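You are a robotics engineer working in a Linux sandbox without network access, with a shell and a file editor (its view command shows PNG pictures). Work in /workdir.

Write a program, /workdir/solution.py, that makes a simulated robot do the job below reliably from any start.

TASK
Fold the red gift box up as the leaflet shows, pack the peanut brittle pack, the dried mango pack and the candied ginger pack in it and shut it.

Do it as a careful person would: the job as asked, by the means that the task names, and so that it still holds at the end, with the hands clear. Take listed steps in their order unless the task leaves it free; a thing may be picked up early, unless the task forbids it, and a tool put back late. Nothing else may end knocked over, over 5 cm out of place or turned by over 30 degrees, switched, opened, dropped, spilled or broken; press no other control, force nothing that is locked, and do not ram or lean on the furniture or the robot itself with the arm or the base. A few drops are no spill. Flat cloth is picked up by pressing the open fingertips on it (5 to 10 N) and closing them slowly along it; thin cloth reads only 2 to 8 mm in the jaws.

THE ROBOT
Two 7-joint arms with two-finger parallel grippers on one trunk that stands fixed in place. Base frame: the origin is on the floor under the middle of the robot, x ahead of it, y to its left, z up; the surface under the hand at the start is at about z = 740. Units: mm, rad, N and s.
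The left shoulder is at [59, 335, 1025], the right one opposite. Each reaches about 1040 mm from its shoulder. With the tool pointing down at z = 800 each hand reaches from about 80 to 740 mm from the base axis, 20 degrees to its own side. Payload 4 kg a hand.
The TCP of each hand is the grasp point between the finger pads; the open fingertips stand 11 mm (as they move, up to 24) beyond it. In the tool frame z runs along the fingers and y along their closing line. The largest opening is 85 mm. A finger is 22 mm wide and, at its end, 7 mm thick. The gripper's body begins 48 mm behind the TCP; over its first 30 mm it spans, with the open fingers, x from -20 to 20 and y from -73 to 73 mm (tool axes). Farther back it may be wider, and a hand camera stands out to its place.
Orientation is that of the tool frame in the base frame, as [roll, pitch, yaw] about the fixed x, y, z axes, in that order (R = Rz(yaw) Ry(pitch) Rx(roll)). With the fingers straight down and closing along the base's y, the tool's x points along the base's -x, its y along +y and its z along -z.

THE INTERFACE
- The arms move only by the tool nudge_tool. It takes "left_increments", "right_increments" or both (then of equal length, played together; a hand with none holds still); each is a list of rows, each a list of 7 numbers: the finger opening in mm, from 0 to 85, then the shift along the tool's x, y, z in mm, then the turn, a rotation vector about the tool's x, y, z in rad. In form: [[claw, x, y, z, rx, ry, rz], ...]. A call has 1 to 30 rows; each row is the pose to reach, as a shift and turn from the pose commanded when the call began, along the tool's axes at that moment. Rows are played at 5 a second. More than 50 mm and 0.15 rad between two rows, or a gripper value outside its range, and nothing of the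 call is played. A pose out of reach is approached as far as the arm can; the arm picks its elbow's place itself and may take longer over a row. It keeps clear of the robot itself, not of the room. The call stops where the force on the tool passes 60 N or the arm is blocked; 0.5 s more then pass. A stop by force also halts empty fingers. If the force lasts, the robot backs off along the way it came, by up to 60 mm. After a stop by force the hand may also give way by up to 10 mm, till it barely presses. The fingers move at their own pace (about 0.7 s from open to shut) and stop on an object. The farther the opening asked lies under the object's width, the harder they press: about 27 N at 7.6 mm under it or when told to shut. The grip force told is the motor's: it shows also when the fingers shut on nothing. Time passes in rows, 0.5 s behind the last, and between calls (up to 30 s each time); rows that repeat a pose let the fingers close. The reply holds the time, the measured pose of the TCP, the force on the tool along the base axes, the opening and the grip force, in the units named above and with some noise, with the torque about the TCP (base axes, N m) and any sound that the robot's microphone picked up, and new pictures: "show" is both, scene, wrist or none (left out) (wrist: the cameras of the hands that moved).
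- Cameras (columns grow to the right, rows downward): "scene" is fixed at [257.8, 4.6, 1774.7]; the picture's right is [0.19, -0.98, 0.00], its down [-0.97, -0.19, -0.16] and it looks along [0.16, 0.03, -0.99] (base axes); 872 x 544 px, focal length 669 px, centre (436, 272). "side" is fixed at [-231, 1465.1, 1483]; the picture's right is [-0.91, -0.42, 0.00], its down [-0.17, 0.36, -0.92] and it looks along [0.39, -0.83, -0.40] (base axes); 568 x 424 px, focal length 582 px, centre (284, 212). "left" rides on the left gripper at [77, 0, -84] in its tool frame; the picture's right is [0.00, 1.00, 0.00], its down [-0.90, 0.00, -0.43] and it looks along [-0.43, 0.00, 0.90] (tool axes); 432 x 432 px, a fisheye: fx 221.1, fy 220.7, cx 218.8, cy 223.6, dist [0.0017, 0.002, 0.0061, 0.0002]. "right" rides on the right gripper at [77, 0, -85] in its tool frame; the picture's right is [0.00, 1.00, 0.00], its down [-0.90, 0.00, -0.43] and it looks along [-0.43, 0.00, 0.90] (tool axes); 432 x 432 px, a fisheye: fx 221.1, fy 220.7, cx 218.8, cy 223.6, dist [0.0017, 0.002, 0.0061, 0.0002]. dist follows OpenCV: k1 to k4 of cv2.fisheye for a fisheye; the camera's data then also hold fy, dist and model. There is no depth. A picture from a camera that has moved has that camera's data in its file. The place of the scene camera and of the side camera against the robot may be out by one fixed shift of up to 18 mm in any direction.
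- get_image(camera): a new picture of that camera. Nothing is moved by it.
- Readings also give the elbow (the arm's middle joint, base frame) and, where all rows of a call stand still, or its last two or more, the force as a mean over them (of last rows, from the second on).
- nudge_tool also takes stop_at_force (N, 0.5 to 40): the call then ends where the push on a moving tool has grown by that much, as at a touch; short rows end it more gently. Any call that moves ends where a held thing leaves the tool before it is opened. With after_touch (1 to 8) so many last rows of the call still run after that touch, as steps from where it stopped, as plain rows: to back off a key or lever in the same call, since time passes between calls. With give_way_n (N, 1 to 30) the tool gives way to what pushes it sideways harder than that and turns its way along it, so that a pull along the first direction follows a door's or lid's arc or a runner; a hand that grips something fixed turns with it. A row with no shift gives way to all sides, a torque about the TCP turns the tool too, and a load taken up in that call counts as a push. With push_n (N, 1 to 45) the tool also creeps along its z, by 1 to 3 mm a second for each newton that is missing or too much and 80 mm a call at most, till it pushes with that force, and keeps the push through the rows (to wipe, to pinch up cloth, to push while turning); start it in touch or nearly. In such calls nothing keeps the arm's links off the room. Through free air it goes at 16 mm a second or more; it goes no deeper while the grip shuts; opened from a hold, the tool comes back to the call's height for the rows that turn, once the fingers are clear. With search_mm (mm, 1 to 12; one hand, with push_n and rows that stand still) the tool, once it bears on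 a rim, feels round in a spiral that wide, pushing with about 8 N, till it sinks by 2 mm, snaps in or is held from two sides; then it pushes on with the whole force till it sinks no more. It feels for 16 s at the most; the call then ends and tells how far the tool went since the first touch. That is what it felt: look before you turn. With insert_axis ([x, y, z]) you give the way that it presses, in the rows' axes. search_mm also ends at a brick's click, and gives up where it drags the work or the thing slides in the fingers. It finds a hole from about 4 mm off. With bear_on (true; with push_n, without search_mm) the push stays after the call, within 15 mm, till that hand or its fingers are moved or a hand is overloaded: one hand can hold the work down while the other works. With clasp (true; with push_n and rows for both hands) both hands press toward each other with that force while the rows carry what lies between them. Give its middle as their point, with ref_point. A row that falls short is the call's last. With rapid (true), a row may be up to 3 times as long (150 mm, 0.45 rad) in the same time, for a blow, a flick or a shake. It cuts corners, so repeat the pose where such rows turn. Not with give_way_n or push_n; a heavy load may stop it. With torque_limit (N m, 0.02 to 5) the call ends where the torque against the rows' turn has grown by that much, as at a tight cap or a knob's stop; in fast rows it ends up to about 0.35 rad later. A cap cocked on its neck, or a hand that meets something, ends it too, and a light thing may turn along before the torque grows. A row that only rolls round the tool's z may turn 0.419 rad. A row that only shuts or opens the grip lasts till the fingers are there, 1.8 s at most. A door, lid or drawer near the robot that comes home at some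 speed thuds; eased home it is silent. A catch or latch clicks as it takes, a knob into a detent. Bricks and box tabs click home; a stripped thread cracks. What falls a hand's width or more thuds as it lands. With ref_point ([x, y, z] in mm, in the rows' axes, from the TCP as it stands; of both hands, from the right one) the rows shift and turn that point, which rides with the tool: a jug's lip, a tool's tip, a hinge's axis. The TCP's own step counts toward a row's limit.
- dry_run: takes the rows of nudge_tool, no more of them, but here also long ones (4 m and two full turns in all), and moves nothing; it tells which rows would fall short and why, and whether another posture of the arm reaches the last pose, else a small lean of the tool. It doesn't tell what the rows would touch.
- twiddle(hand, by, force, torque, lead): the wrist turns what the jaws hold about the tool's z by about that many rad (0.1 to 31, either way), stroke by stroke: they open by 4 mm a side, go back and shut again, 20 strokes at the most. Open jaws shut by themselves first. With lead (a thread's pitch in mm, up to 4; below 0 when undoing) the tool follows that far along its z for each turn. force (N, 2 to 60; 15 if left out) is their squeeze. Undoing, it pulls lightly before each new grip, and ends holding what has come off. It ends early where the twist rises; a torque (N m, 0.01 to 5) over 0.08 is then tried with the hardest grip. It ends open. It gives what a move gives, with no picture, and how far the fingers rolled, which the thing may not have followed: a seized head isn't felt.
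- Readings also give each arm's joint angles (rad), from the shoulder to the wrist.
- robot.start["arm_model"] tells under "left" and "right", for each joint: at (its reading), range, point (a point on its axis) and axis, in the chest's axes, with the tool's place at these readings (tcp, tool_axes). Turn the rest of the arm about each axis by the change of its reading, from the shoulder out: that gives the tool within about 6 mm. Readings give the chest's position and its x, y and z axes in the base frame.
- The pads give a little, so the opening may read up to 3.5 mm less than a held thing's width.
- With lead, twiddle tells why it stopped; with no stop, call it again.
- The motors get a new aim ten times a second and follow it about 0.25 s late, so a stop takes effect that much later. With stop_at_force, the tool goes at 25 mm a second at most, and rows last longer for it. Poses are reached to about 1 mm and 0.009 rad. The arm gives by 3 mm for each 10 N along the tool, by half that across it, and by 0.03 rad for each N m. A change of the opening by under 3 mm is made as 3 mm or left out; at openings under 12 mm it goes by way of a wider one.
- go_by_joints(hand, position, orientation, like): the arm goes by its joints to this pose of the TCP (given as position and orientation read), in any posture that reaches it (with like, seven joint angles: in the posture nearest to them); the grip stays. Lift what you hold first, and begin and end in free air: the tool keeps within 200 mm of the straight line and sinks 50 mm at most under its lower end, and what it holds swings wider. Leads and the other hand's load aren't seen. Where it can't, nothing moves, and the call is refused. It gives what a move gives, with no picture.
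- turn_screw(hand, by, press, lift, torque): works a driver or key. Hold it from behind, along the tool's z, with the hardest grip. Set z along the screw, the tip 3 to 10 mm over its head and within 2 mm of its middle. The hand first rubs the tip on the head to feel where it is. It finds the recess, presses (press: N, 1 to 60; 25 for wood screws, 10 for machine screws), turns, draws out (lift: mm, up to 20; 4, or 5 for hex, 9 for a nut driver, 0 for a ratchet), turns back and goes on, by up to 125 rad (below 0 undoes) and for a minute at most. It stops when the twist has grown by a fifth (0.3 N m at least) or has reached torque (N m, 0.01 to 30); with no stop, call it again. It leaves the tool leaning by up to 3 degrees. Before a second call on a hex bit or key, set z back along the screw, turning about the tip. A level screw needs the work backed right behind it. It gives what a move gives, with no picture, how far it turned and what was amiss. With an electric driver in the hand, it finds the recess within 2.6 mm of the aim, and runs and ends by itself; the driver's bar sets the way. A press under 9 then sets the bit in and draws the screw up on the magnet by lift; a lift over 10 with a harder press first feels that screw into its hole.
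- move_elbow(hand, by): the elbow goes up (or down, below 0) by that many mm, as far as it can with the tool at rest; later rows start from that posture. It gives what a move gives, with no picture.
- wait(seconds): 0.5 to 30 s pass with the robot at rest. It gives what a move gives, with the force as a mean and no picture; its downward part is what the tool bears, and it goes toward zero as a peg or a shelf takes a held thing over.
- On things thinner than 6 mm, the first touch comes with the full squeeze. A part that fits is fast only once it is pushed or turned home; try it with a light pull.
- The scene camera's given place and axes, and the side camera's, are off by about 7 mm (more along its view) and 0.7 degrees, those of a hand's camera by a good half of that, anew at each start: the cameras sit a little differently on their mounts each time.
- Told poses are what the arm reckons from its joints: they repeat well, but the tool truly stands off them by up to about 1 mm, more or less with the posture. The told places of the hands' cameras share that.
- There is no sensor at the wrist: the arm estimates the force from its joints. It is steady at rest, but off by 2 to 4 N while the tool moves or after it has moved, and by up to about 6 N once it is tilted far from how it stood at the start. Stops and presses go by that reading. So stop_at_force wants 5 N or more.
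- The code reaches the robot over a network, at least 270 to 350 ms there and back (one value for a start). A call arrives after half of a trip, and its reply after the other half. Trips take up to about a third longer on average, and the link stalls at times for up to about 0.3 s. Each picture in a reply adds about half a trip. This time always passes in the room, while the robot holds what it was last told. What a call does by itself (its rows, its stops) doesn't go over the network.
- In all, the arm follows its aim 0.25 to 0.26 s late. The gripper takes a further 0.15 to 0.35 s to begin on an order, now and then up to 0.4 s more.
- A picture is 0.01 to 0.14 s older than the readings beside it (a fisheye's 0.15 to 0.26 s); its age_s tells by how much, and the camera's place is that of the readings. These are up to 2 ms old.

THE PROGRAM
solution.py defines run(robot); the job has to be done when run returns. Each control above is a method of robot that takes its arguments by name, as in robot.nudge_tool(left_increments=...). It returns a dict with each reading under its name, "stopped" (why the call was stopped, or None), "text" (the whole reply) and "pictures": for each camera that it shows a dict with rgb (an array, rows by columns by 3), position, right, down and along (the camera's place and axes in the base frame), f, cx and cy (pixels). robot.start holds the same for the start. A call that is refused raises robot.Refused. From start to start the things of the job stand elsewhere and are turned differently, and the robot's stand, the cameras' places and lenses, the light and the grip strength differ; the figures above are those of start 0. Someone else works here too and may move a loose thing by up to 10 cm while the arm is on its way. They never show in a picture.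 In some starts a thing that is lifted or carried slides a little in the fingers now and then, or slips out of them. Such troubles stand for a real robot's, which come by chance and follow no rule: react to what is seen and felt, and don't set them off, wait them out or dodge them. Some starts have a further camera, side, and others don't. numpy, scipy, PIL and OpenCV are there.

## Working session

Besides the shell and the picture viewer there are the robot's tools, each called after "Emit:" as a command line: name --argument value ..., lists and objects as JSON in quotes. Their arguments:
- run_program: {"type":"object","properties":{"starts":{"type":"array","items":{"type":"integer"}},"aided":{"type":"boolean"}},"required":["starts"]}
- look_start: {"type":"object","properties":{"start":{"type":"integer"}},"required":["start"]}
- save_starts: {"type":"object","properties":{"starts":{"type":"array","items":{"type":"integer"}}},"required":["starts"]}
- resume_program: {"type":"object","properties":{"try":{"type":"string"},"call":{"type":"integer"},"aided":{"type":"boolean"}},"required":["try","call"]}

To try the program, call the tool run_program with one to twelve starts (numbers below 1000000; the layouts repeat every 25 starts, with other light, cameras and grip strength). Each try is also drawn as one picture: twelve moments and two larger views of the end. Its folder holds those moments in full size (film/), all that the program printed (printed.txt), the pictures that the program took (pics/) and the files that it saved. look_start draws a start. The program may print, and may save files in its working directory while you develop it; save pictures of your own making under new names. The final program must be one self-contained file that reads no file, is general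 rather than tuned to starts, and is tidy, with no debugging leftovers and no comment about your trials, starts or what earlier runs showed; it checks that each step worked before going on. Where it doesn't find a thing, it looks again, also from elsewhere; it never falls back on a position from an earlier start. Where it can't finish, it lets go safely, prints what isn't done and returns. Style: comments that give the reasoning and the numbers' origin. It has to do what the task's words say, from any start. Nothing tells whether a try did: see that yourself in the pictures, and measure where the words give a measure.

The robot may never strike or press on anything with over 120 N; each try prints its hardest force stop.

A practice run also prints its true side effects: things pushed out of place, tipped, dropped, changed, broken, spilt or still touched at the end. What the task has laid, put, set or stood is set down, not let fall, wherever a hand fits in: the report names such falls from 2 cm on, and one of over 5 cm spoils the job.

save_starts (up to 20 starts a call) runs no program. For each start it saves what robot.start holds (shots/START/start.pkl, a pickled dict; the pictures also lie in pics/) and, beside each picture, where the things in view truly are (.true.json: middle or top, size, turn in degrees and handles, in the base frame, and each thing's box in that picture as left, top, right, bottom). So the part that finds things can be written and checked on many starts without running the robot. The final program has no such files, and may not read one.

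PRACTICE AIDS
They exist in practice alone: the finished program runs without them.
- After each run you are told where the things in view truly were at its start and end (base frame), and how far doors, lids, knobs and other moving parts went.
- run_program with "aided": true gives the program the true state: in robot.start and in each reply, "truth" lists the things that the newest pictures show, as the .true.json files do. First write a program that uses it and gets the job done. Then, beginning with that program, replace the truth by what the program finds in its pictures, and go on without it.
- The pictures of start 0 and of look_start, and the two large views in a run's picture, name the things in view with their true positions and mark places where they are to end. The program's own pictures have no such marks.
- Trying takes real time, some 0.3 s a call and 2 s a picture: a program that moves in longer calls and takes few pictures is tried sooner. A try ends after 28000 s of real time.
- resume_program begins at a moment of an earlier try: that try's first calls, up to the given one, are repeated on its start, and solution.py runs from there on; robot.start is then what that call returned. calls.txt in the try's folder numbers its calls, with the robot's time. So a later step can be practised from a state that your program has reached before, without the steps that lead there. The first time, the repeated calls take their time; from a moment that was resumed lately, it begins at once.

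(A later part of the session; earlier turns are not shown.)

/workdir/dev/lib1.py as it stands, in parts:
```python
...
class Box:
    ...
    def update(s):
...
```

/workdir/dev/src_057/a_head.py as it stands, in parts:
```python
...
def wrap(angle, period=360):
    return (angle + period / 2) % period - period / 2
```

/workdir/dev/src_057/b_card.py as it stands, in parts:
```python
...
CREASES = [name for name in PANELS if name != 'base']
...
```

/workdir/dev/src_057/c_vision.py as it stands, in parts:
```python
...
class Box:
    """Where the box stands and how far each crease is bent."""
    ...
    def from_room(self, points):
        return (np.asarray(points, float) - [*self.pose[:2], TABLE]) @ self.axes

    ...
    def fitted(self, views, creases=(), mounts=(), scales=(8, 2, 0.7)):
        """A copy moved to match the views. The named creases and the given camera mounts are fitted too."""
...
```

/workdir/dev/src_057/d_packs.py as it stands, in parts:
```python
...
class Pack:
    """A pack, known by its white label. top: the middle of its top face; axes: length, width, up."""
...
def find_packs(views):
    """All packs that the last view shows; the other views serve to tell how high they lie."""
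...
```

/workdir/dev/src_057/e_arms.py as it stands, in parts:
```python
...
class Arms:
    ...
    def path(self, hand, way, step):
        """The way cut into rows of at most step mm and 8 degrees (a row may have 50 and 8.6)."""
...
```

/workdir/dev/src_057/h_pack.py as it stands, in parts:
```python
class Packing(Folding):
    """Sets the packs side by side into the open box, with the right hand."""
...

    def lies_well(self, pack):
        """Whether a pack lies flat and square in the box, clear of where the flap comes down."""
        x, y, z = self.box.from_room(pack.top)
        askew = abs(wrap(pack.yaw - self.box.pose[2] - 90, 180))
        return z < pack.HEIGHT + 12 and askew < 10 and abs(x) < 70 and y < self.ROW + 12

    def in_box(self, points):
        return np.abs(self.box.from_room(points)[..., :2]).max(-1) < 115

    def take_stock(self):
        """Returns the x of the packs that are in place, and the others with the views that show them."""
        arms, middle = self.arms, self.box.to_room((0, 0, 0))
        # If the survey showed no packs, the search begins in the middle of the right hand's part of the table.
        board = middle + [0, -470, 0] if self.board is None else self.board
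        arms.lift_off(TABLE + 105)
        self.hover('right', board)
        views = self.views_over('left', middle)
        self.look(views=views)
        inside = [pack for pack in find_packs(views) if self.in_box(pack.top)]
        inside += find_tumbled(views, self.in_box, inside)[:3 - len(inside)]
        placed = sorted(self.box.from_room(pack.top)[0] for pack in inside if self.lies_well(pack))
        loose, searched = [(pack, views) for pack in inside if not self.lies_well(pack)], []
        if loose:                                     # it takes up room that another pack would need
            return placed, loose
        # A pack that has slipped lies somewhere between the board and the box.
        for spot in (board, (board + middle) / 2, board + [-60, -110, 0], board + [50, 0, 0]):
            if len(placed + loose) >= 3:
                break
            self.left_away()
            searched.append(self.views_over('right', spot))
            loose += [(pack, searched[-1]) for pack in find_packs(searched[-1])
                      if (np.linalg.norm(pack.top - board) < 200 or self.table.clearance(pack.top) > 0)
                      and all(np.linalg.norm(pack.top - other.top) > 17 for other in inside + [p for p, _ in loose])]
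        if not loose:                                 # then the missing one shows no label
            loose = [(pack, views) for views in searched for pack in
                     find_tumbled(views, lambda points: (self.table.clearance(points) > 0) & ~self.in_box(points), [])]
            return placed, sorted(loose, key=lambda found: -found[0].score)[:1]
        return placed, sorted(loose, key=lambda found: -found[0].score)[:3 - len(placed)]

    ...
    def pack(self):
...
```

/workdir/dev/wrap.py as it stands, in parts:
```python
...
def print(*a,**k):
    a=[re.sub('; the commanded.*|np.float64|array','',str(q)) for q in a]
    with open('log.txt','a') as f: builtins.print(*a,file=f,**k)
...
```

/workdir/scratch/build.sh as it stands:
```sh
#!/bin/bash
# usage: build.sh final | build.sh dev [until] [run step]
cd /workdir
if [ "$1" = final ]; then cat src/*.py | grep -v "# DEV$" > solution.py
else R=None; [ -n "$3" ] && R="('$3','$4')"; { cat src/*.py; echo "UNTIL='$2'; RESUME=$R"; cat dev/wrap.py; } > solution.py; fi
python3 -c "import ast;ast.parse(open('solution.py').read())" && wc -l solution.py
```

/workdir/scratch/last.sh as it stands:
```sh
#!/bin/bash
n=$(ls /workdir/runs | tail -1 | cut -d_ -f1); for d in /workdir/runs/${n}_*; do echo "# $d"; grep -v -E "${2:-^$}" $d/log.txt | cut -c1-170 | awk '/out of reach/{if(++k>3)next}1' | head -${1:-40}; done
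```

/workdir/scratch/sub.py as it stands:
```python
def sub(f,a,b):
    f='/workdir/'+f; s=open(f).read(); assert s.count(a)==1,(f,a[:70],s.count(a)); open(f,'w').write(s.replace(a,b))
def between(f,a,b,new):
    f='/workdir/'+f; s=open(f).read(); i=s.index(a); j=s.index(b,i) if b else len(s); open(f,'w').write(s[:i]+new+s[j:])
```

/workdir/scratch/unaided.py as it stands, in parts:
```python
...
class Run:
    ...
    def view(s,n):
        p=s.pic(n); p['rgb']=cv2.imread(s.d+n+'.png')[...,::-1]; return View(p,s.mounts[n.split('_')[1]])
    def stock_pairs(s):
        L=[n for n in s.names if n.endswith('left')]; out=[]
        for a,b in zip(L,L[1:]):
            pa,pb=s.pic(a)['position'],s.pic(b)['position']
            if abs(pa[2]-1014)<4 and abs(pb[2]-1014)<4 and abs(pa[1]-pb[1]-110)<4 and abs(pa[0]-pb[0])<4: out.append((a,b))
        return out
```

```bash
cd /workdir; PYTHONPATH=scratch python3 - <<'E'
from sub import *
between('src/h_pack.py','    def lies_well(self, pack):','    def in_box(','''    def lies_well(self, pack, inside):
        """Whether a pack lies flat and square in the box, clear of where the flap comes down. One that touches
        its neighbour can seem 15 too high; but with both others seen beside it, it cannot be lying on one."""
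        x, y, z = self.box.from_room(pack.top)
        beside = sum(abs(self.box.from_room(other.top)[0] - x) > Pack.WIDTH - 6 for other in inside)
        askew = abs(wrap(pack.yaw - self.box.pose[2] - 90, 180))
        return z < pack.HEIGHT + (20 if beside == 2 else 12) and askew < 10 and abs(x) < 70 and y < self.ROW + 12

''')
sub('src/h_pack.py','for pack in inside if self.lies_well(pack))','for pack in inside if self.lies_well(pack, inside))')
sub('src/h_pack.py','if not self.lies_well(pack)], []','if not self.lies_well(pack, inside)], []')
E
cat > scratch/stock4.py <<'E'
import sys; sys.path.insert(0,'/workdir/scratch')
from unaided import *
exec(''.join(open(f).read() for f in sorted(glob.glob('/workdir/src/[e-h]*.py'))))
R=Run('057_start201')
for a,b in R.stock_pairs()[3:]:
    V=[R.view(a),R.view(b)]; w=Packing.__new__(Packing)
    ang={n:90 for n in CREASES}; ang.update({'back wall':0,'lid':0,'flap':0,'far wing':0,'near wing':0,'wall top':83,'inner wall':97,'far back ear':82,'near back ear':82})
    w.box=Box(535,190,2,1,ang).fitted(V); P=find_packs(V)
    print(a,[(w.box.from_room(p.top),w.lies_well(p,P)) for p in P])
E
python3 scratch/stock4.py; grep -h -E "^ slide|^box" runs/05[034]*/log.txt | cut -c1-100 | awk '/^box/{printf "\n"}{printf "%s |", $0}' | sed -E 's/ +/ /g; s/board[^|]*\|//' | awk -F'slide' 'NF>3'
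```

```text
292_left [(array([-55.2,  -9.5,  21. ]), np.True_), (array([ 50.5, -10.3,  21.8]), np.True_), (array([  6.6, -10. ,  34.9]), np.True_)]
301_left [(array([-55.3,  -9.5,  21.2]), np.True_), (array([ 51.7, -10.3,  21.4]), np.True_), (array([  7.9, -10.6,  21. ]), np.True_)]
box [492.3 104.5 -1.6] 1  slide [492.3 104.5 -1.6] [36. 0. -7.6] slack -21 | slide [517.8 106.1 -6.9] [12. 0. -2.3] slack -6 | slide [528.5 111. -6.4] [ 0. -10. -2.8] slack -8 |
box [509.2 187.4 20.5] 1  slide [509.2 187.4 20.5] [ -4. 20. -35.4] slack -44 | slide [503.1 208.2 1. ] [ 4. 0. -15.9] slack -14 | slide [505.7 208.7 -5.9] [ 0. -10. -9.] slack -8 | slide [504.3 197. -12.1] [ 4. 10. -2.9] slack -6 |
box [348.7 149.6 15.8] 1  slide [348.7 149.6 15.8] [ 84. 10. -30.9] slack -69 | slide [403.6 167.6 -4.6] [ 32. -10. -10.5] slack -19 | slide [425.7 161.9 -12. ] [ 0. 0. -3.1] slack -1 | slide [425.4 163.5 -11.3] [ 16. -10. -0.8] slack -4 |
box [347.6 149.4 16.2] 1  slide [347.6 149.4 16.2] [ 88. 10. -31.1] slack -70 | slide [402.7 168. -3.5] [ 36. -10. -11.5] slack -18 | slide [426.4 163.3 -11.1] [ 0. 0. -3.9] slack -1 | slide [427.3 165.9 -11. ] [ 8. -10. -1.] slack -4 |
box [348. 149.4 16.1] 1  slide [348. 149.4 16.1] [ 88. 10. -30.9] slack -69 | slide [407.4 167. -4.1] [ 32. -10. -10.6] slack -16 | slide [422.1 163.3 -9. ] [ 0. 0. -5.8] slack -5 | slide [420.7 161.8 -8.6] [12. 0. -6.1] slack -5 |
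```

```bash
cd /workdir; scratch/build.sh dev fold_ears; python3 scratch/mock.py 2 | tail -2
```

```text
1573 solution.py

t 143.79999999999995 {}
```

Emit:
run_program --starts '[211]' --aided true

```text
start 211: the program ran to its end; ended at 204 s after 104 calls; force stops 1, the hardest at 60 N; side effects: none; picture: runs/058_start211/film.png
truly, at the start (base frame, mm): red gift box middle [508.0, 188.0, 741.0], turned -160.0 degrees; peanut brittle pack middle [481.0, -170.0, 758.0], turned 151.0 degrees; red gift box inside top [509.0, 186.0, 743.0], turned -160.0 degrees; dried mango pack middle [443.0, -239.0, 758.0], turned 151.0 degrees; candied ginger pack middle [405.0, -307.0, 758.0], turned 151.0 degrees; red gift box back wall middle [543.0, 96.0, 741.0], turned to -0.0 degrees (shut 90.0, open 0.0); sweets board middle [443.0, -239.0, 744.0], turned 151.0 degrees; red gift box right back ear middle [434.0, 56.0, 741.0], turned to 0.0 degrees (shut 90.0, open 0.0); red gift box left back ear middle [651.0, 137.0, 741.0], turned to 0.0 degrees (shut 90.0, open 0.0); red gift box right side middle [400.0, 148.0, 741.0], turned to 0.0 degrees (shut 90.0, open 0.0); red gift box left side middle [617.0, 228.0, 741.0], turned to 0.0 degrees (shut 90.0, open 0.0); red gift box lid middle [575.0, 9.0, 741.0], turned to -0.0 degrees (shut 90.0, open 0.0); red gift box front wall middle [474.0, 280.0, 741.0], turned to -0.0 degrees (shut 90.0, open 0.0); red gift box right lid wing middle [478.0, -31.0, 741.0], turned to 0.0 degrees (shut 90.0, open 0.0); red gift box left lid wing middle [675.0, 43.0, 741.0], turned to 0.0 degrees (shut 90.0, open 0.0); red gift box wall top middle [464.0, 306.0, 741.0], turned to -0.0 degrees (shut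 90.0, open 0.0)
truly, at the end (base frame, mm): red gift box middle [504.0, 200.0, 742.0], turned 167.0 degrees; peanut brittle pack middle [481.0, -170.0, 758.0], turned 151.0 degrees; red gift box inside top [504.0, 199.0, 743.0], turned 167.0 degrees; dried mango pack middle [443.0, -239.0, 758.0], turned 151.0 degrees; candied ginger pack middle [405.0, -307.0, 758.0], turned 151.0 degrees; red gift box right front ear middle [414.0, 316.0, 763.0], turned to -41.0 degrees (shut 90.0, open 0.0); red gift box right back ear middle [375.0, 137.0, 763.0], turned to -41.1 degrees (shut 90.0, open 0.0); red gift box right lid wing middle [359.0, 34.0, 742.0], turned to 0.1 degrees (shut 90.0, open 0.0); red gift box inner wall middle [538.0, 349.0, 742.0], turned to -0.0 degrees (shut 90.0, open 0.0); red gift box wall top middle [532.0, 323.0, 742.0], turned to -0.0 degrees (shut 90.0, open 0.0); red gift box lid middle [462.0, 14.0, 741.0], turned to 0.0 degrees (shut 90.0, open 0.0); red gift box front wall middle [526.0, 296.0, 742.0], turned to 0.0 degrees (shut 90.0, open 0.0); red gift box back wall middle [483.0, 105.0, 741.0], turned to -0.0 degrees (shut 90.0, open 0.0); red gift box right side middle [412.0, 221.0, 765.0], turned to 82.9 degrees (shut 90.0, open 0.0); red gift box lid flap middle [442.0, -72.0, 742.0], turned to 0.1 degrees (shut 90.0, open 0.0); red gift box left front ear middle [635.0, 266.0, 763.0], turned to -39.3 degrees (shut 90.0, open 0.0)
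truly, parts that move: red gift box back wall turns from 90 (shut) to 0 (open) degrees: -0 at the start, -0 to -0 on the way, -0 at the end; red gift box right back ear turns from 90 (shut) to 0 (open) degrees: 0 at the start, -74.9 to 0.1 on the way, -41.1 at the end; red gift box left back ear turns from 90 (shut) to 0 (open) degrees: 0 at the start, -72.8 to 0 on the way, -39.4 at the end; red gift box right side turns from 90 (shut) to 0 (open) degrees: 0 at the start, 0 to 159.7 on the way, 82.9 at the end; red gift box left side turns from 90 (shut) to 0 (open) degrees: 0 at the start, 0 to 159.1 on the way, 82.8 at the end; red gift box lid turns from 90 (shut) to 0 (open) degrees: -0 at the start, -0.1 to -0 on the way, 0 at the end; red gift box front wall turns from 90 (shut) to 0 (open) degrees: -0 at the start, -0 to -0 on the way, 0 at the end; red gift box right lid wing turns from 90 (shut) to 0 (open) degrees: 0 at the start, 0 to 0.1 on the way, 0.1 at the end
```

```bash
cd /workdir; scratch/last.sh 40; grep slide runs/058_start211/dbg.txt | sed -E 's/np.float64//g; s/([0-9]\.[0-9])[0-9]+/\1/g'
```

```text
# /workdir/runs/058_start211
box [509.1 187.9  20.3] 1 board [ 443.  -238.   768.2] e [-0.8  0.4  0.3] slack -43
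 slide [509.1 187.9  20.3] [  0.   20.  -35.4] slack -43
 c26 t57 cost0.01 mv106 e-0.1,-0.3,0.1 
 slide [507.  208.7   0.7] [  0.    0.  -15.8] slack -14
 c37 t73 cost0.01 mv46 e0.2,-0.2,0.2 
 slide [503.9 210.6  -9.4] [  4.  -10.   -5.7] slack -7
  STOP c43 slide 2 (left hand): the force on the tool passed its limit at 60 
folding the far side: stopped in row 2 (left hand): the force on the tool passed its limit at 60 N (the readings are from after the stop)
 c47 t86 cost0.01 mv0 e-0.4,-0.0,0.2 
 slide [504.5 210.3  -9.4] [  4.  -10.   -5.7] slack -6
 c58 t103 cost0.01 mv18 e-0.3,-0.3,-0.0 
 c82 t153 cost0.01 mv7 e-0.3,-0.4,0.6 Fs=85 Ffe=-39/-39 Fbe=-40
 c104 t203 cost0.02 mv3 e-0.4,-0.1,0.2 Ns=85/83 Nfe=-40/-41 Nbe=-41/-41
end c104 t203 elbow (505.0, 'press') end 689.0
slide {'left': (8.2), 'right': (10.0)} {'left': (15.6), 'right': (12.7)}
slide {'left': (8.5), 'right': (13.7)} {'left': (14.9), 'right': (9.3)}
slide {'left': (7.3), 'right': (8.3)} {'left': (17.4), 'right': (15.3)}
```

```bash
cd /workdir; grep -A22 "STOP c43" runs/058_start211/dbg.txt | cut -c1-200 | head -26; sed -n '10,50p' runs/058_start211/joints.txt | cut -c1-175 | grep -E "^(1[6-9]|2[0-4]|3[0-9]|4[0-9]|5[0-6]) "
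```

```text
STOP c43 clock: 81.5
left_position: [507.6, 229.2, 766.8]
left_orientation: [-3.142, -0.002, -0.164]
left_contact_force: [-1.4, 2.3, 3.3]
left_wrist_torque: [-0.47, -0.12, 0.1]
left_opening: 0.0
left_grasp_force: 32.6
left_joint angles: [-0.056, 0.791, -0.424, 1.799, 0.499, 0.66, -0.494]
left_elbow: [356.1, 353.0, 1322.9]
right_position: [470.4, 8.6, 766.7]
right_orientation: [-3.14, 0.0, -0.166]
right_contact_force: [0.4, -2.3, 1.4]
right_wrist_torque: [0.22, 0.32, -0.09]
right_opening: 0.0
right_grasp_force: 32.0
right_joint angles: [0.812, 0.85, 0.211, 1.539, -0.229, 0.775, -0.672]
right_elbow: [281.9, -103.9, 1302.0]
left joints allow a turn about the tool's z of: [4.189, -3.84]
right joints allow a turn about the tool's z of: [2.967, -4.712]
chest position: [-0.2, -0.0, 1024.6]
chest axes: [[1.0, 0.0, 0.0001], [0.0, 1.0, 0.0], [-0.0001, 0.0, 1.0]]
stops so far: 1, the hardest at 60 N
stopped in row 2 (left hand): the force on the tool passed its limit at 60 N (the readings are from after the stop); the commanded pose is now the measured one
20 slide ('l', [502, 206, 774], [0.1, 0.7, -0.2, 1.8, 0.3, 0.6, -0.9], [342, 301, 1336]) ('r', [580, -5, 773], [0.6, 1.0, 0.0, 1.2, -0.0, 1.0, -0.2], [361, -149, 1257])
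21 slide ('l', [502, 206, 766], [0.1, 0.8, -0.2, 1.8, 0.3, 0.6, -0.9], [346, 299, 1332]) ('r', [581, -4, 767], [0.6, 1.0, 0.0, 1.2, -0.0, 1.0, -0.2], [363, -148, 1253])
22 slide ('l', [515, 229, 766], [-0.0, 0.8, -0.4, 1.8, 0.5, 0.7, -0.3], [359, 350, 1320]) ('r', [454, 17, 766], [0.8, 0.8, 0.2, 1.6, -0.2, 0.7, -0.9], [273, -103, 1308])
23 lift_off ('l', [515, 229, 890], [-0.1, 0.6, -0.5, 1.7, 0.3, 1.0, -0.2], [291, 363, 1375]) ('r', [453, 17, 889], [0.9, 0.6, 0.2, 1.5, -0.1, 1.0, -0.9], [230, -142, 1361])
24 stand_back ('l', [496, 365, 954], [-0.5, 0.5, -0.6, 1.7, 0.3, 1.1, 0.1], [219, 418, 1405]) ('r', [399, 70, 953], [1.0, 0.6, 0.2, 1.4, -0.1, 1.2, -1.1], [191, -139, 1376])
31 slide ('l', [507, 228, 774], [-0.0, 0.8, -0.4, 1.8, 0.4, 0.7, -0.6], [349, 340, 1331]) ('r', [510, 4, 774], [0.7, 0.9, 0.1, 1.4, -0.1, 0.9, -0.5], [310, -121, 1291])
32 slide ('l', [507, 229, 766], [-0.0, 0.8, -0.4, 1.8, 0.4, 0.6, -0.6], [353, 338, 1327]) ('r', [510, 4, 766], [0.7, 0.9, 0.1, 1.4, -0.1, 0.8, -0.5], [312, -119, 1288])
33 slide ('l', [512, 228, 766], [-0.1, 0.8, -0.4, 1.8, 0.5, 0.7, -0.4], [359, 355, 1320]) ('r', [453, 14, 767], [0.9, 0.8, 0.2, 1.6, -0.2, 0.7, -0.8], [266, -99, 1309])
34 lift_off ('l', [512, 228, 889], [-0.2, 0.6, -0.6, 1.7, 0.4, 1.0, -0.2], [292, 372, 1373]) ('r', [453, 13, 891], [0.9, 0.6, 0.3, 1.5, -0.2, 1.0, -0.9], [222, -139, 1363])
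35 stand_back ('l', [493, 361, 954], [-0.5, 0.5, -0.6, 1.7, 0.3, 1.1, 0.1], [217, 426, 1403]) ('r', [397, 66, 955], [1.0, 0.6, 0.3, 1.4, -0.2, 1.2, -1.0], [184, -137, 1378])
38 stand_back ('l', [468, 359, 954], [-0.5, 0.4, -0.6, 1.8, 0.3, 1.1, -0.0], [196, 414, 1414]) ('r', [417, 53, 954], [1.0, 0.6, 0.2, 1.4, -0.1, 1.2, -0.9], [198, -144, 1376])
39 slide ('l', [507, 230, 837], [-0.1, 0.7, -0.5, 1.8, 0.4, 0.8, -0.4], [317, 366, 1356]) ('r', [470, 8, 837], [0.8, 0.7, 0.2, 1.5, -0.2, 0.9, -0.7], [256, -125, 1335])
42 slide ('l', [508, 230, 774], [-0.1, 0.8, -0.4, 1.8, 0.5, 0.7, -0.5], [352, 355, 1327]) ('r', [471, 8, 774], [0.8, 0.8, 0.2, 1.5, -0.2, 0.8, -0.7], [279, -106, 1306])
43 slide ('l', [508, 229, 767], [-0.1, 0.8, -0.4, 1.8, 0.5, 0.7, -0.5], [356, 353, 1323]) ('r', [470, 9, 767], [0.8, 0.8, 0.2, 1.5, -0.2, 0.8, -0.7], [282, -104, 1302])
44 lift_off ('l', [508, 230, 889], [-0.1, 0.6, -0.5, 1.7, 0.4, 1.0, -0.4], [287, 366, 1377]) ('r', [471, 9, 889], [0.8, 0.7, 0.2, 1.4, -0.2, 1.1, -0.7], [241, -140, 1354])
45 stand_back ('l', [468, 358, 954], [-0.5, 0.4, -0.6, 1.8, 0.3, 1.1, -0.0], [196, 413, 1414]) ('r', [417, 53, 953], [1.0, 0.6, 0.3, 1.4, -0.1, 1.2, -0.9], [197, -142, 1376])
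48 stand_back ('l', [469, 358, 954], [-0.5, 0.4, -0.6, 1.8, 0.3, 1.1, -0.0], [198, 413, 1414]) ('r', [418, 52, 953], [1.0, 0.6, 0.3, 1.4, -0.1, 1.2, -0.9], [198, -142, 1375])
49 slide ('l', [508, 230, 836], [-0.1, 0.7, -0.5, 1.8, 0.4, 0.8, -0.4], [317, 365, 1357]) ('r', [471, 9, 837], [0.8, 0.7, 0.2, 1.5, -0.2, 0.9, -0.7], [258, -127, 1335])
52 slide ('l', [508, 230, 773], [-0.1, 0.8, -0.4, 1.8, 0.5, 0.7, -0.5], [352, 353, 1327]) ('r', [471, 8, 774], [0.8, 0.8, 0.2, 1.5, -0.2, 0.8, -0.7], [281, -109, 1306])
53 slide ('l', [509, 230, 766], [-0.1, 0.8, -0.4, 1.8, 0.5, 0.7, -0.5], [356, 351, 1323]) ('r', [471, 9, 767], [0.8, 0.8, 0.2, 1.5, -0.2, 0.8, -0.7], [285, -107, 1302])
54 slide ('l', [516, 218, 766], [-0.0, 0.8, -0.4, 1.8, 0.5, 0.7, -0.4], [363, 349, 1316]) ('r', [454, 2, 767], [0.8, 0.8, 0.2, 1.6, -0.3, 0.7, -0.8], [269, -104, 1312])
55 lift_off ('l', [517, 218, 890], [-0.1, 0.6, -0.6, 1.6, 0.4, 1.0, -0.3], [299, 366, 1369]) ('r', [454, 2, 889], [0.9, 0.6, 0.3, 1.5, -0.2, 1.0, -0.8], [222, -140, 1364])
56 stand_back ('l', [496, 348, 954], [-0.5, 0.5, -0.6, 1.7, 0.3, 1.1, 0.1], [224, 423, 1401]) ('r', [401, 52, 953], [1.0, 0.6, 0.3, 1.4, -0.2, 1.2, -1.0], [181, -140, 1380])
```

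```bash
cd /workdir; ls; ls src dev scratch | head -150; wc -l src/*; cat scratch/build.sh
```

```text
__pycache__
dev
pics
runs
scratch
shots
solution.py
src
start0
dev:
e1.py
e2.py
e3.py
e4.py
e5.py
e6.py
e7.py
e8.py
exp.py
exp2.py
exp3.py
final_057.py
lib0.py
lib1.py
lib2.py
src_037
src_044
src_048
src_049
src_050
src_054
src_057
src_057a
src_pre039
steps1.py
steps2.py
wrap.py

scratch:
a.png
build.sh
cal.pkl
cam.py
ends.py
evin.py
evlook.py
evpack.py
evslack.py
evtumb.py
kin.py
last.sh
lay.py
lay0.pkl
lay1.pkl
lay10.pkl
lay11.pkl
lay12.pkl
lay13.pkl
lay14.pkl
lay15.pkl
lay16.pkl
lay17.pkl
lay18.pkl
lay19.pkl
lay2.pkl
lay20.pkl
lay21.pkl
lay22.pkl
lay23.pkl
lay24.pkl
lay3.pkl
lay4.pkl
lay5.pkl
lay6.pkl
lay7.pkl
lay8.pkl
lay9.pkl
lookstat.py
m.png
masks.py
minima.py
mock.py
mont.py
ov.py
pics.py
pk.py
posture.py
relook.py
stock3.py
stock4.py
sub.py
swing.py
t48.png
t48.py
top.py
unaided.py
unused.py
v1.py
v2.py
v3.py
v4.py
v5.py
v6.py

src:
a_head.py
b_card.py
c_vision.py
d_packs.py
e_arms.py
f_job.py
g_fold.py
h_pack.py
i_lid.py
   42 src/a_head.py
   61 src/b_card.py
  158 src/c_vision.py
  205 src/d_packs.py
  143 src/e_arms.py
  242 src/f_job.py
  219 src/g_fold.py
  201 src/h_pack.py
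  196 src/i_lid.py
 1467 total
#!/bin/bash
# usage: build.sh final | build.sh dev [until] [run step]
cd /workdir
if [ "$1" = final ]; then cat src/*.py | grep -v "# DEV$" > solution.py
else R=None; [ -n "$3" ] && R="('$3','$4')"; { cat src/*.py; echo "UNTIL='$2'; RESUME=$R"; cat dev/wrap.py; } > solution.py; fi
python3 -c "import ast;ast.parse(open('solution.py').read())" && wc -l solution.py
```

```bash
cd /workdir; cat src/f_job.py
```

```text
# ---------------------------------------------------------------------------- the job
def along(angle):
    return np.array([cos(angle), sin(angle)])


def on_inner_wall(wall, curl, radius, off=0):
    """(y, z) at radius from the inner wall's crease and off its mid-plane, outward.
    wall: the front wall's angle; curl: that of its two top creases, 7 apart, together."""
    return ([BASE_Y, SKIN] + WALL * along(wall) + 7 * along(wall + curl / 2)
            + radius * along(wall + curl) + off * along(wall + curl - 90))


def on_lid(wall, lid, radius, off=0):
    """(y, z) at radius from the lid's crease and off its mid-plane, outward. wall: the back wall's angle."""
    return [-BASE_Y, SKIN] + (WALL * along(wall) + radius * along(wall + lid) + off * along(wall + lid - 90)) * [-1, 1]


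class Workplace:
    """Knows where the box is, and has the moves that several steps share."""
    # Spots in the box frame that must be free table: on the near side and at both ends a finger
    # slides in under the card's edge, on the far side the knuckles must stay off the leaflet.
    FREE = np.array([(-162, -25, 0), (-149, -192, 0), (0, 205, 0), (0, 270, 0), (90, 185, 0), (-90, 185, 0), (0, -335, 0),
                     (75, -310, 0), (-75, -310, 0), (190, 25, 0), (174, -192, 0), (172, 85, 0), (172, -85, 0)])
    UNDER = grid(np.arange(-100, 101, 50), np.arange(-290, 171, 46), 0).reshape(-1, 3)
    # The wrists' outermost places in the box frame, of the front hand and of the back hand.
    WRISTS = (np.array([(103, 147, 335), (-103, 147, 335), (35, 438, 260), (50, -34, 300), (-50, -34, 300)]),
              np.array([(-103, -147, 335), (-108, -90, 330), (155, -192, 330), (-155, -192, 330), (0, -335, 330),
                        (0, -150, 520), (0, -460, 290)]))

    def __init__(self, robot):
        self.arms = Arms(robot)
        self.box = self.table = self.board = self.front = self.back = None

    def at(self, tip, heading=0, lean=(0, 0), opening=0, toward=(0, 0), thick=0):
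        """A pose from box-frame terms. With toward, it is the pad of the jaw on that side, or the point
        thick behind it, that comes to tip."""
        flat = self.box.axes[:2, :2]
        heading, lean = self.box.pose[2] + self.box.mirror * heading, flat @ lean
        side = np.sign(attitude(heading, lean)[:2, 1] @ flat @ toward)
        return tip_pose(self.box.to_room(tip), heading, lean, opening, side * (opening / 2 + thick))

    def lag(self, hand):
        """How far the hand is held back from its aim, in the box frame."""
        return (self.arms.measured(hand) - self.arms.aim[hand])[:3] @ self.box.axes

    def survey(self):
        """Finds the blank, the table's free room and the packs, and calibrates the hand cameras on the blank."""
        arms = self.arms
        arms.lift_off(1070)                           # over the leaflet's top
        for hand, y in zip(HANDS, (300, -180)):
            arms.unwind(hand, (440, y, 1060))
        for x, y in ((440, 60), (440, 60), (360, 160), (520, -60)):
            arms.go({hand: [np.array([x, y + dy, 1060, 0, 0, 0, 85.0])] for hand, dy in zip(HANDS, (240, -240))})
            views = [arms.view(hand) for hand in HANDS]
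            box = search_box(views, [Box(0, 0, yaw, mirror) for mirror in (1, -1) for yaw in (-60, -20, 20, 60)])
            if box is None or box.cost(views) > 0.45:
                continue
            # Seen from three headings, a camera's own error cannot pass for a shift of the blank.
            middle = box.to_room((0, -60, 0))
            for z, heading in ((930, 90), (860, 0), (900, -90)):
                arms.go({hand: [np.array([middle[0] - 20, middle[1] + dy, z, heading, 0, 0, 85])]
                         for hand, dy in zip(HANDS, (190, -190))})
                views += [arms.view(hand) for hand in HANDS]
            box = box.fitted(views, mounts=list(arms.mounts.values()))
            if max(box.cost([view]) for view in views) < 0.2:     # else it was moved between the views
                box.pose[2] = wrap(box.pose[2])
                if abs(box.pose[2]) > 90:
                    box = Box(*box.pose[:2], wrap(box.pose[2], 180), -box.mirror)
                self.box, self.table = box, TableMap(views, box)
                self.front, self.back = HANDS[::box.mirror]
                self.board = find_board(views[3], views[1])
                return
            for mount in arms.mounts.values():
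                mount[:] = 0
        raise Failed('the flat box was not found')

    def look(self, *outcomes, views=None):
        """Fits the box to new pictures from both hands and returns how far it has moved.
        outcomes: crease angles that the last action may have left, the likeliest first."""
        views = views or [self.arms.view(hand) for hand in HANDS]
        guesses = [Box(*self.box.pose, self.box.mirror, {**self.box.angles, **outcome}) for outcome in (*outcomes, {})]
        creases = [name for name in CREASES if any(name in outcome for outcome in outcomes)]
        fits = [guess.fitted(views, creases) for guess in guesses]
        if min(fit.cost(views) for fit in fits) > 0.25:
            for guess in guesses:                     # it is not where it was
                turned = [Box(*guess.pose + [0, 0, by], guess.mirror, guess.angles) for by in (0, -30, 30)]
                found = search_box(views, turned)
                fits += [found.fitted(views, creases)] if found else []
        # A fold that is hidden in the outline fits either way; then the likelier outcome stands.
        # Only an ear can bend backward without going through the table.
        costs = [fit.cost(views) + 0.002 * k + 0.1 * any(fit.angles[name] < -20 for name in creases if 'ear' != name[-3:])
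                 for k, fit in enumerate(fits)]
        if min(costs) > 0.4:
            raise Upset('the box is not to be made out')
        before, self.box = self.box, fits[np.argmin(costs)]
        return np.abs(self.box.to_room(self.FREE) - before.to_room(self.FREE)).max()

    def check_unmoved(self):
        """A last look before the hands come down. From so close the fit is up to 5 off, so a shift that
        small counts only by a third; a somewhat larger one is followed."""
        known = self.box.pose
        shift = self.look()
        if shift > 15:
            raise Upset('the box was moved')
        if shift < 6:
            self.box.pose = (2 * known + self.box.pose) / 3

    def stand_back(self, height=190, spread=140, lean=0):
        """Both hands go up and to where their cameras see all of the box."""
        self.arms.lift_off(TABLE + height - 40)
        self.arms.go({self.front: [self.at((-60, spread, height), 0, (0, lean))] * 2,
                      self.back: [self.at((-60, -spread - 30, height), 0, (0, -lean))] * 2})
        self.arms.settle()

    def review(self, *outcomes, height=190):
        """Stands back and looks; if the box is not made out, once more from higher up."""
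        self.stand_back(height)
        for hand in HANDS:
            self.arms.untangle(hand, 2.2)
        try:
            self.look(*outcomes)
        except Upset:
            self.stand_back(300, 170)
            self.look(*outcomes)

    def slack(self, places, yaw):
        """By how many mm the box, set at each of these places, would have the room that the work needs."""
        axes, middles = Box(0, 0, yaw, self.box.mirror).axes, np.c_[places, [TABLE] * len(places)][:, None]
        room = [self.table.clearance(middles + np.r_[self.FREE, self.UNDER] @ axes.T),
                spare_reach(self.front, middles + self.WRISTS[0] @ axes.T),
                spare_reach(self.back, middles + self.WRISTS[1] @ axes.T),
                spare_reach('right', middles + [(60, -110, 315)]),          # setting the packs down
                spare_reach('left', middles + axes @ (0, -325, 440)),       # tipping the flap over
                # The room's wall begins 10 beyond the table's left end; the wrist is 100 thick, and 16 are to spare.
                self.table.left_end - 56 - (middles + np.concatenate(self.WRISTS) @ axes.T)[..., 1]]
        room += [np.max(self.reach_for_side(sx, middles, axes), axis=0) for sx in ENDS]
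        return np.concatenate(room, axis=1).min(1)

    def reach_for_side(self, sx, middles, axes):
        """Either hand can fold a side: the spare reach of the front hand and of the back hand."""
        return [spare_reach(hand, middles + axes @ (sx * 176, y, 330)) for hand, y in ((self.front, 25), (self.back, -25))]

    def make_room(self, tolerance=10):
        """Slides the card to the nearest place where it can be worked on, if it is not in one."""
        shifts = grid(np.arange(-200, 201, 4), np.arange(-250, 251, 10), 0).reshape(-1, 3)[:, :2]
        for _ in range(3):
            options = []
            for yaw in self.table.yaw + np.arange(-15, 16, 3):
                slack = self.slack(self.box.pose[:2] + shifts, yaw)
                merit = np.minimum(slack, 14) - 0.02 * (np.hypot(*shifts.T) + 4 * abs(yaw - self.box.pose[2]))
                options.append((merit.max(), slack[merit.argmax()], *shifts[merit.argmax()], yaw - self.box.pose[2]))
            _, best, *change = max(options)
            if self.slack(self.box.pose[None, :2], self.box.pose[2])[0] >= min(best, 6) - tolerance:
                return
            self.slide(np.array(change))

    def slide(self, change):
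        """Drags the card with two fingers: on the lid, and on the base or, once that may hold packs, on top
        of the front wall. Both have to press alike, about 16 N, or the weaker one slips as the card turns."""
        arms, locked = self.arms, self.box.angles['front wall'] > 80
        spots = {self.front: (RIM_Y, WALL + 2 * SKIN) if locked else (20, 2 * SKIN), self.back: (-205, 2 * SKIN)}

        def fingers(*heights):
            return {hand: [self.at((0, y, top + z)) for z in heights] for hand, (y, top) in spots.items()}

        self.stand_back()
        arms.go(fingers(110, 70))
        self.check_unmoved()
        arms.go(fingers(7, 7))
        free = {hand: arms.force(hand)[2] for hand in HANDS}
        arms.go(fingers(-8, -8))
        depths = {hand: np.clip(8 * 16 / max(arms.force(hand)[2] - free[hand], 1), 6, 16) for hand in HANDS}
        dbg('slide', depths, {hand: arms.force(hand)[2] - free[hand] for hand in HANDS})  # DEV
        # The arms give by some 5 mm, or 3 degrees, before the card follows.
        start, ways = self.box.pose, {hand: [] for hand in HANDS}
        change = change + np.r_[5 * change[:2] / max(np.hypot(*change[:2]), 10), np.clip(change[2] / 2, -3, 3)]
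        for part in np.linspace(0, 1, 11):
            self.box.pose = start + change * part
            for hand in HANDS:
                ways[hand] += fingers(-depths[hand])[hand]
        arms.go(ways, step=25)
        self.box.angles.update({'back wall': 0, 'lid': 0})
        self.review()

    def press(self, hand, pose, force, push=(0, 0)):
        """Presses down with about this force. pose(depth) is aimed that far under the surface; with its posture
        the arm is 1 to 4.5 N/mm stiff, so the depth is felt for. From about 30 on, the arm counts as blocked.
        push: the force that the work will put on the card."""
        arms, depth = self.arms, min(force / 2.4, 8)
        arms.move(hand, [pose(-7)])
        free = arms.force(hand)
        for _ in range(3):
            arms.move(hand, [pose(depth)] * 2, step=10)
            felt = arms.force(hand) - free
            if felt[2] > force - 4 or depth >= 28:
                break
            depth = min(depth + (force - felt[2]) / max(felt[2] / max(self.lag(hand)[2], 1), 1.2), 28)
        dbg('press depth %.0f' % depth, felt, self.lag(hand))  # DEV
        # Pressing down bends the arm sideways too. Take that force off and lean against half the push.
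        shift = (felt[:2] - self.box.axes[:2, :2] @ push / 2) / STIFFNESS
        try:
            arms.move(hand, [arms.aim[hand] + np.r_[shift, 0, 0, 0, 0, 0]] * 2)
        except Upset:                                 # at full stretch it is blocked sooner
            arms.move(hand, [pose(depth * 0.75)] * 2, step=10)

    def holder(self, hand, spot, z):
        """The pose of a finger that pins spot down. It leans by 28 degrees, out of the other hand's way,
        which puts the corner of its tip 3 under the middle."""
        return self.at((*spot, z + 3), 0, (0, 28 if hand == self.front else -28))

    def pin(self, hand, spot, height, force, push=(0, 0)):
        back = np.array([0, 1 if hand == self.front else -1]) / 4       # the leaning arm gives inward as well
        self.press(hand, lambda depth: self.holder(hand, spot + back * max(depth, 0), height - depth), force, push)

    def hold(self, hand, spot, other_way, push):
        """Pins the card down at spot while the other hand goes its way to the work. With a friction of a third
        on each face, 35 N hold it against the 13 to 19 N of a fold. Off the line of that push, it would turn."""
        outside = np.add(spot, (0, 20 if hand == self.front else -20))
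        self.arms.go({hand: [self.holder(hand, outside, 120), self.holder(hand, spot, 73)], HANDS[hand == 'left']: other_way})
        self.check_unmoved()
        self.pin(hand, spot, 2 * SKIN, 35, push)
        if spot[1] < PANELS['lid'][1][1]:             # under the finger the lid lies flat
            self.box.angles.update({'back wall': 0, 'lid': 0})
        self.look()

    def step(self, name, act, done, *outcomes, height=190):
        """Acts and looks until done holds, five times at most. Both are told the number of attempts so far."""
        for attempt in range(6):
            try:
                if attempt:
                    self.review(*outcomes, height=height)
                if done(attempt):
                    return
                if attempt < 5:
                    act(attempt)
            except Upset as upset:
                print(f'{name}: {upset}')
                if 'left forearm leant' in self.arms.reply['text']:
                    self.table.left_end -= 30         # the wall is nearer than was thought
        raise Failed(name)
```

```bash
cd /workdir; cat src/e_arms.py
```

```text
# ---------------------------------------------------------------------------- moving
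# A pose is [x, y, z, heading, lean x, lean y, opening]: the fingers point down with the camera
# toward the heading, then the back of the hand is leant over by the lean.
TIP = 6.5                         # half the thickness of the shut fingers at their ends
STIFFNESS = 1.6                   # N/mm with which the arm holds the fingertips sideways
SHOULDERS = {'left': np.array([59, 335, 1025]), 'right': np.array([59, -335, 1025])}


def attitude(heading, lean):
    c, s = cos(heading), sin(heading)
    return turn([-lean[1], lean[0], 0], 1) @ np.array([[c, s, 0], [s, -c, 0], [0, 0, -1]])


def tip_pose(tip, heading=0, lean=(0, 0), opening=0, aside=0):
    """The pose that has the fingertips' middle, or a point aside of it on the closing line, at tip."""
    beyond = np.interp(opening, [0, 20, 45, 65, 85], [24, 23.5, 21, 17, 11])     # the tips swing out past the TCP as they shut
    return np.r_[tip - attitude(heading, lean) @ [0, aside, beyond], heading, lean, opening]


def raised(pose, by):
    return pose + [0, 0, by, 0, 0, 0, 0]


def spare_reach(hand, wrists):
    """How far the wrist's centre is inside the shell that the elbow's range lets it reach: 243 to 730 from the shoulder."""
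    distance = np.linalg.norm(wrists - SHOULDERS[hand], axis=-1)
    return np.minimum(distance - 243, 730 - distance)


class Arms:
    """Plays ways of poses on both arms and keeps what the robot last reported."""

    def __init__(self, robot):
        self.robot, self.reply, self.clicks = robot, robot.start, 0
        self.mounts = {hand: np.zeros(6) for hand in HANDS}
        self.aim = {hand: np.zeros(7) for hand in HANDS}
        self.aim = {hand: self.measured(hand) for hand in HANDS}

    def measured(self, hand):
        axes = Rotation.from_euler('xyz', self.reply[hand + '_orientation']).as_matrix()
        back, heading = -axes[:, 2], self.aim[hand][3]
        lean = back[:2] / (np.hypot(*back[:2]) + 1e-9) * np.degrees(np.arccos(min(back[2], 1)))
        camera = turn([-lean[1], lean[0], 0], -1) @ axes[:, 0]
        heading += wrap(np.degrees(np.arctan2(camera[1], camera[0])) - heading)
        return np.r_[self.reply[hand + '_position'], heading, lean, np.clip(self.reply[hand + '_opening'], 0, 85)]

    def force(self, hand):
        return np.array(self.reply[hand + '_contact_force'], float)

    def view(self, hand):
        return View(self.robot.get_image(camera=hand)['pictures'][hand], self.mounts[hand])

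    def wait(self, seconds):
        self.reply = self.robot.wait(seconds=seconds)

    def unwind(self, hand, position):
        """Goes to heading 0 by the joints, elbow up: from there the wrist can roll 140 either way."""
        pose = np.r_[position, 0, 0, 0, self.aim[hand][6]]
        self.reply = self.robot.go_by_joints(
            hand=hand, position=pose[:3].tolist(), like=[0, 0.4, 0, 1.5, 0, 1.3, 0],
            orientation=Rotation.from_matrix(attitude(0, (0, 0))).as_euler('xyz').tolist())
        self.aim[hand] = pose

    def untangle(self, hand, limit):
        """Row by row the elbow wanders off, which shows in joints 3 and 5. If the shoulder or the wrist then
        passes through straight, it flips and a joint runs to its end. Unwinding on the spot cures both."""
        _, shoulder, upper_arm, _, forearm, wrist, _ = self.reply[hand + '_joint angles']
        if max(abs(upper_arm), abs(forearm)) > limit or min(shoulder, wrist) < -0.3:
            with suppress(self.robot.Refused):
                self.unwind(hand, self.aim[hand][:3])
                self.wait(0.5)

    def raise_elbow(self, hand):
        with suppress(self.robot.Refused):
            self.reply = self.robot.move_elbow(hand=hand, by=200)

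    def path(self, hand, way, step):
        """The way cut into rows of at most step mm and 8 degrees (a row may have 50 and 8.6)."""
        path = [self.aim[hand]]
        for goal in way:
            change = goal - path[-1]
            count = max(np.linalg.norm(change[:3]) / step, (abs(change[3]) + np.hypot(*change[4:6])) / 8, 1)
            path += [np.r_[pose[:6], goal[6]] for pose in np.linspace(path[-1], goal, int(count + 1.999))[1:]]
        return path[1:]

    def rows(self, hand, path):
        aim = self.aim[hand]
        back = attitude(aim[3], aim[4:6]).T
        return [np.r_[pose[6], back @ (pose[:3] - aim[:3]),
                      Rotation.from_matrix(back @ attitude(pose[3], pose[4:6])).as_rotvec()].tolist() for pose in path]

    def go(self, ways, step=45, carrying=False, **options):
        """Moves the hands along their ways together. A stop raises Upset."""
        hitches = 0
        while any(ways.values()):
            paths = {hand: self.path(hand, way, step) for hand, way in ways.items() if way}
            # At 8 degrees a row, 20 rows stay under the half turn that a rotation vector can tell.
            turning = any(abs(pose[3] - self.aim[hand][3]) > 160 for hand in paths for pose in paths[hand][:30])
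            count = min(max(map(len, paths.values())), 20 if turning else 30)
            played = {hand: (path + path[-1:] * count)[:count] for hand, path in paths.items()}
            self.reply = self.robot.nudge_tool(
                **{hand + '_increments': self.rows(hand, path) for hand, path in played.items()}, **options)
            stopped, text = self.reply['stopped'], self.reply['text']
            self.clicks += text.count('click')
            # Card that slides off a pad is reported like a lost load, and a row that falls short ends
            # its call too. In both cases the way goes on from the next row.
            slid = not carrying and re.search(r'row (\d+).*held thing left', stopped or '')
            hitch = slid or re.search(r'out of reach.*?row (\d+)', text)
            count, hitches = (int(hitch.group(1)), hitches + 1) if hitch else (count, hitches)
            ways = {}
            for hand in HANDS:
                path = paths.get(hand, [self.aim[hand]])
                self.aim[hand], ways[hand] = path[:count][-1].copy(), path[count:] or path[-1:] * bool(slid)
                # A stop makes the measured pose the commanded one, for a hand that stood still too.
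                if stopped or hand + ' hand out of reach' in text:
                    self.aim[hand][:6] = self.measured(hand)[:6]
            if stopped and not slid or hitches > 8:
                raise Upset(stopped or 'the way is out of reach')

    def move(self, hand, way, **options):
        self.go({hand: way}, **options)

    def settle(self):
        """In free air a hand must be where it is aimed; if it is not, the aim has been lost track of."""
        for hand in HANDS:
            if np.abs(self.measured(hand) - self.aim[hand])[:6].max() > 2.5:
                self.aim[hand][:6] = self.measured(hand)[:6]

    def lift_off(self, height, hands=HANDS):
        """Takes the load off the hands where they stand, lets go of any card and raises them straight up."""
        ways = {}
        for hand in hands:
            pose = self.measured(hand)
            pinches = pose[6] > self.aim[hand][6] + 1.5
            pose[6] = min(pose[6] + 25, 85) if pinches else self.aim[hand][6]
            rise = max(height - pose[2], 45 * pinches)
            if rise > 0:
                ways[hand] = [pose] * (5 if pinches else 0) + [raised(pose, 6), raised(pose, rise)]
                if hand == 'left' and pose[5] > 0:    # leant toward the room's wall, it rights itself on the way
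                    ways[hand][-1][5] /= 2
        self.go(ways)
```

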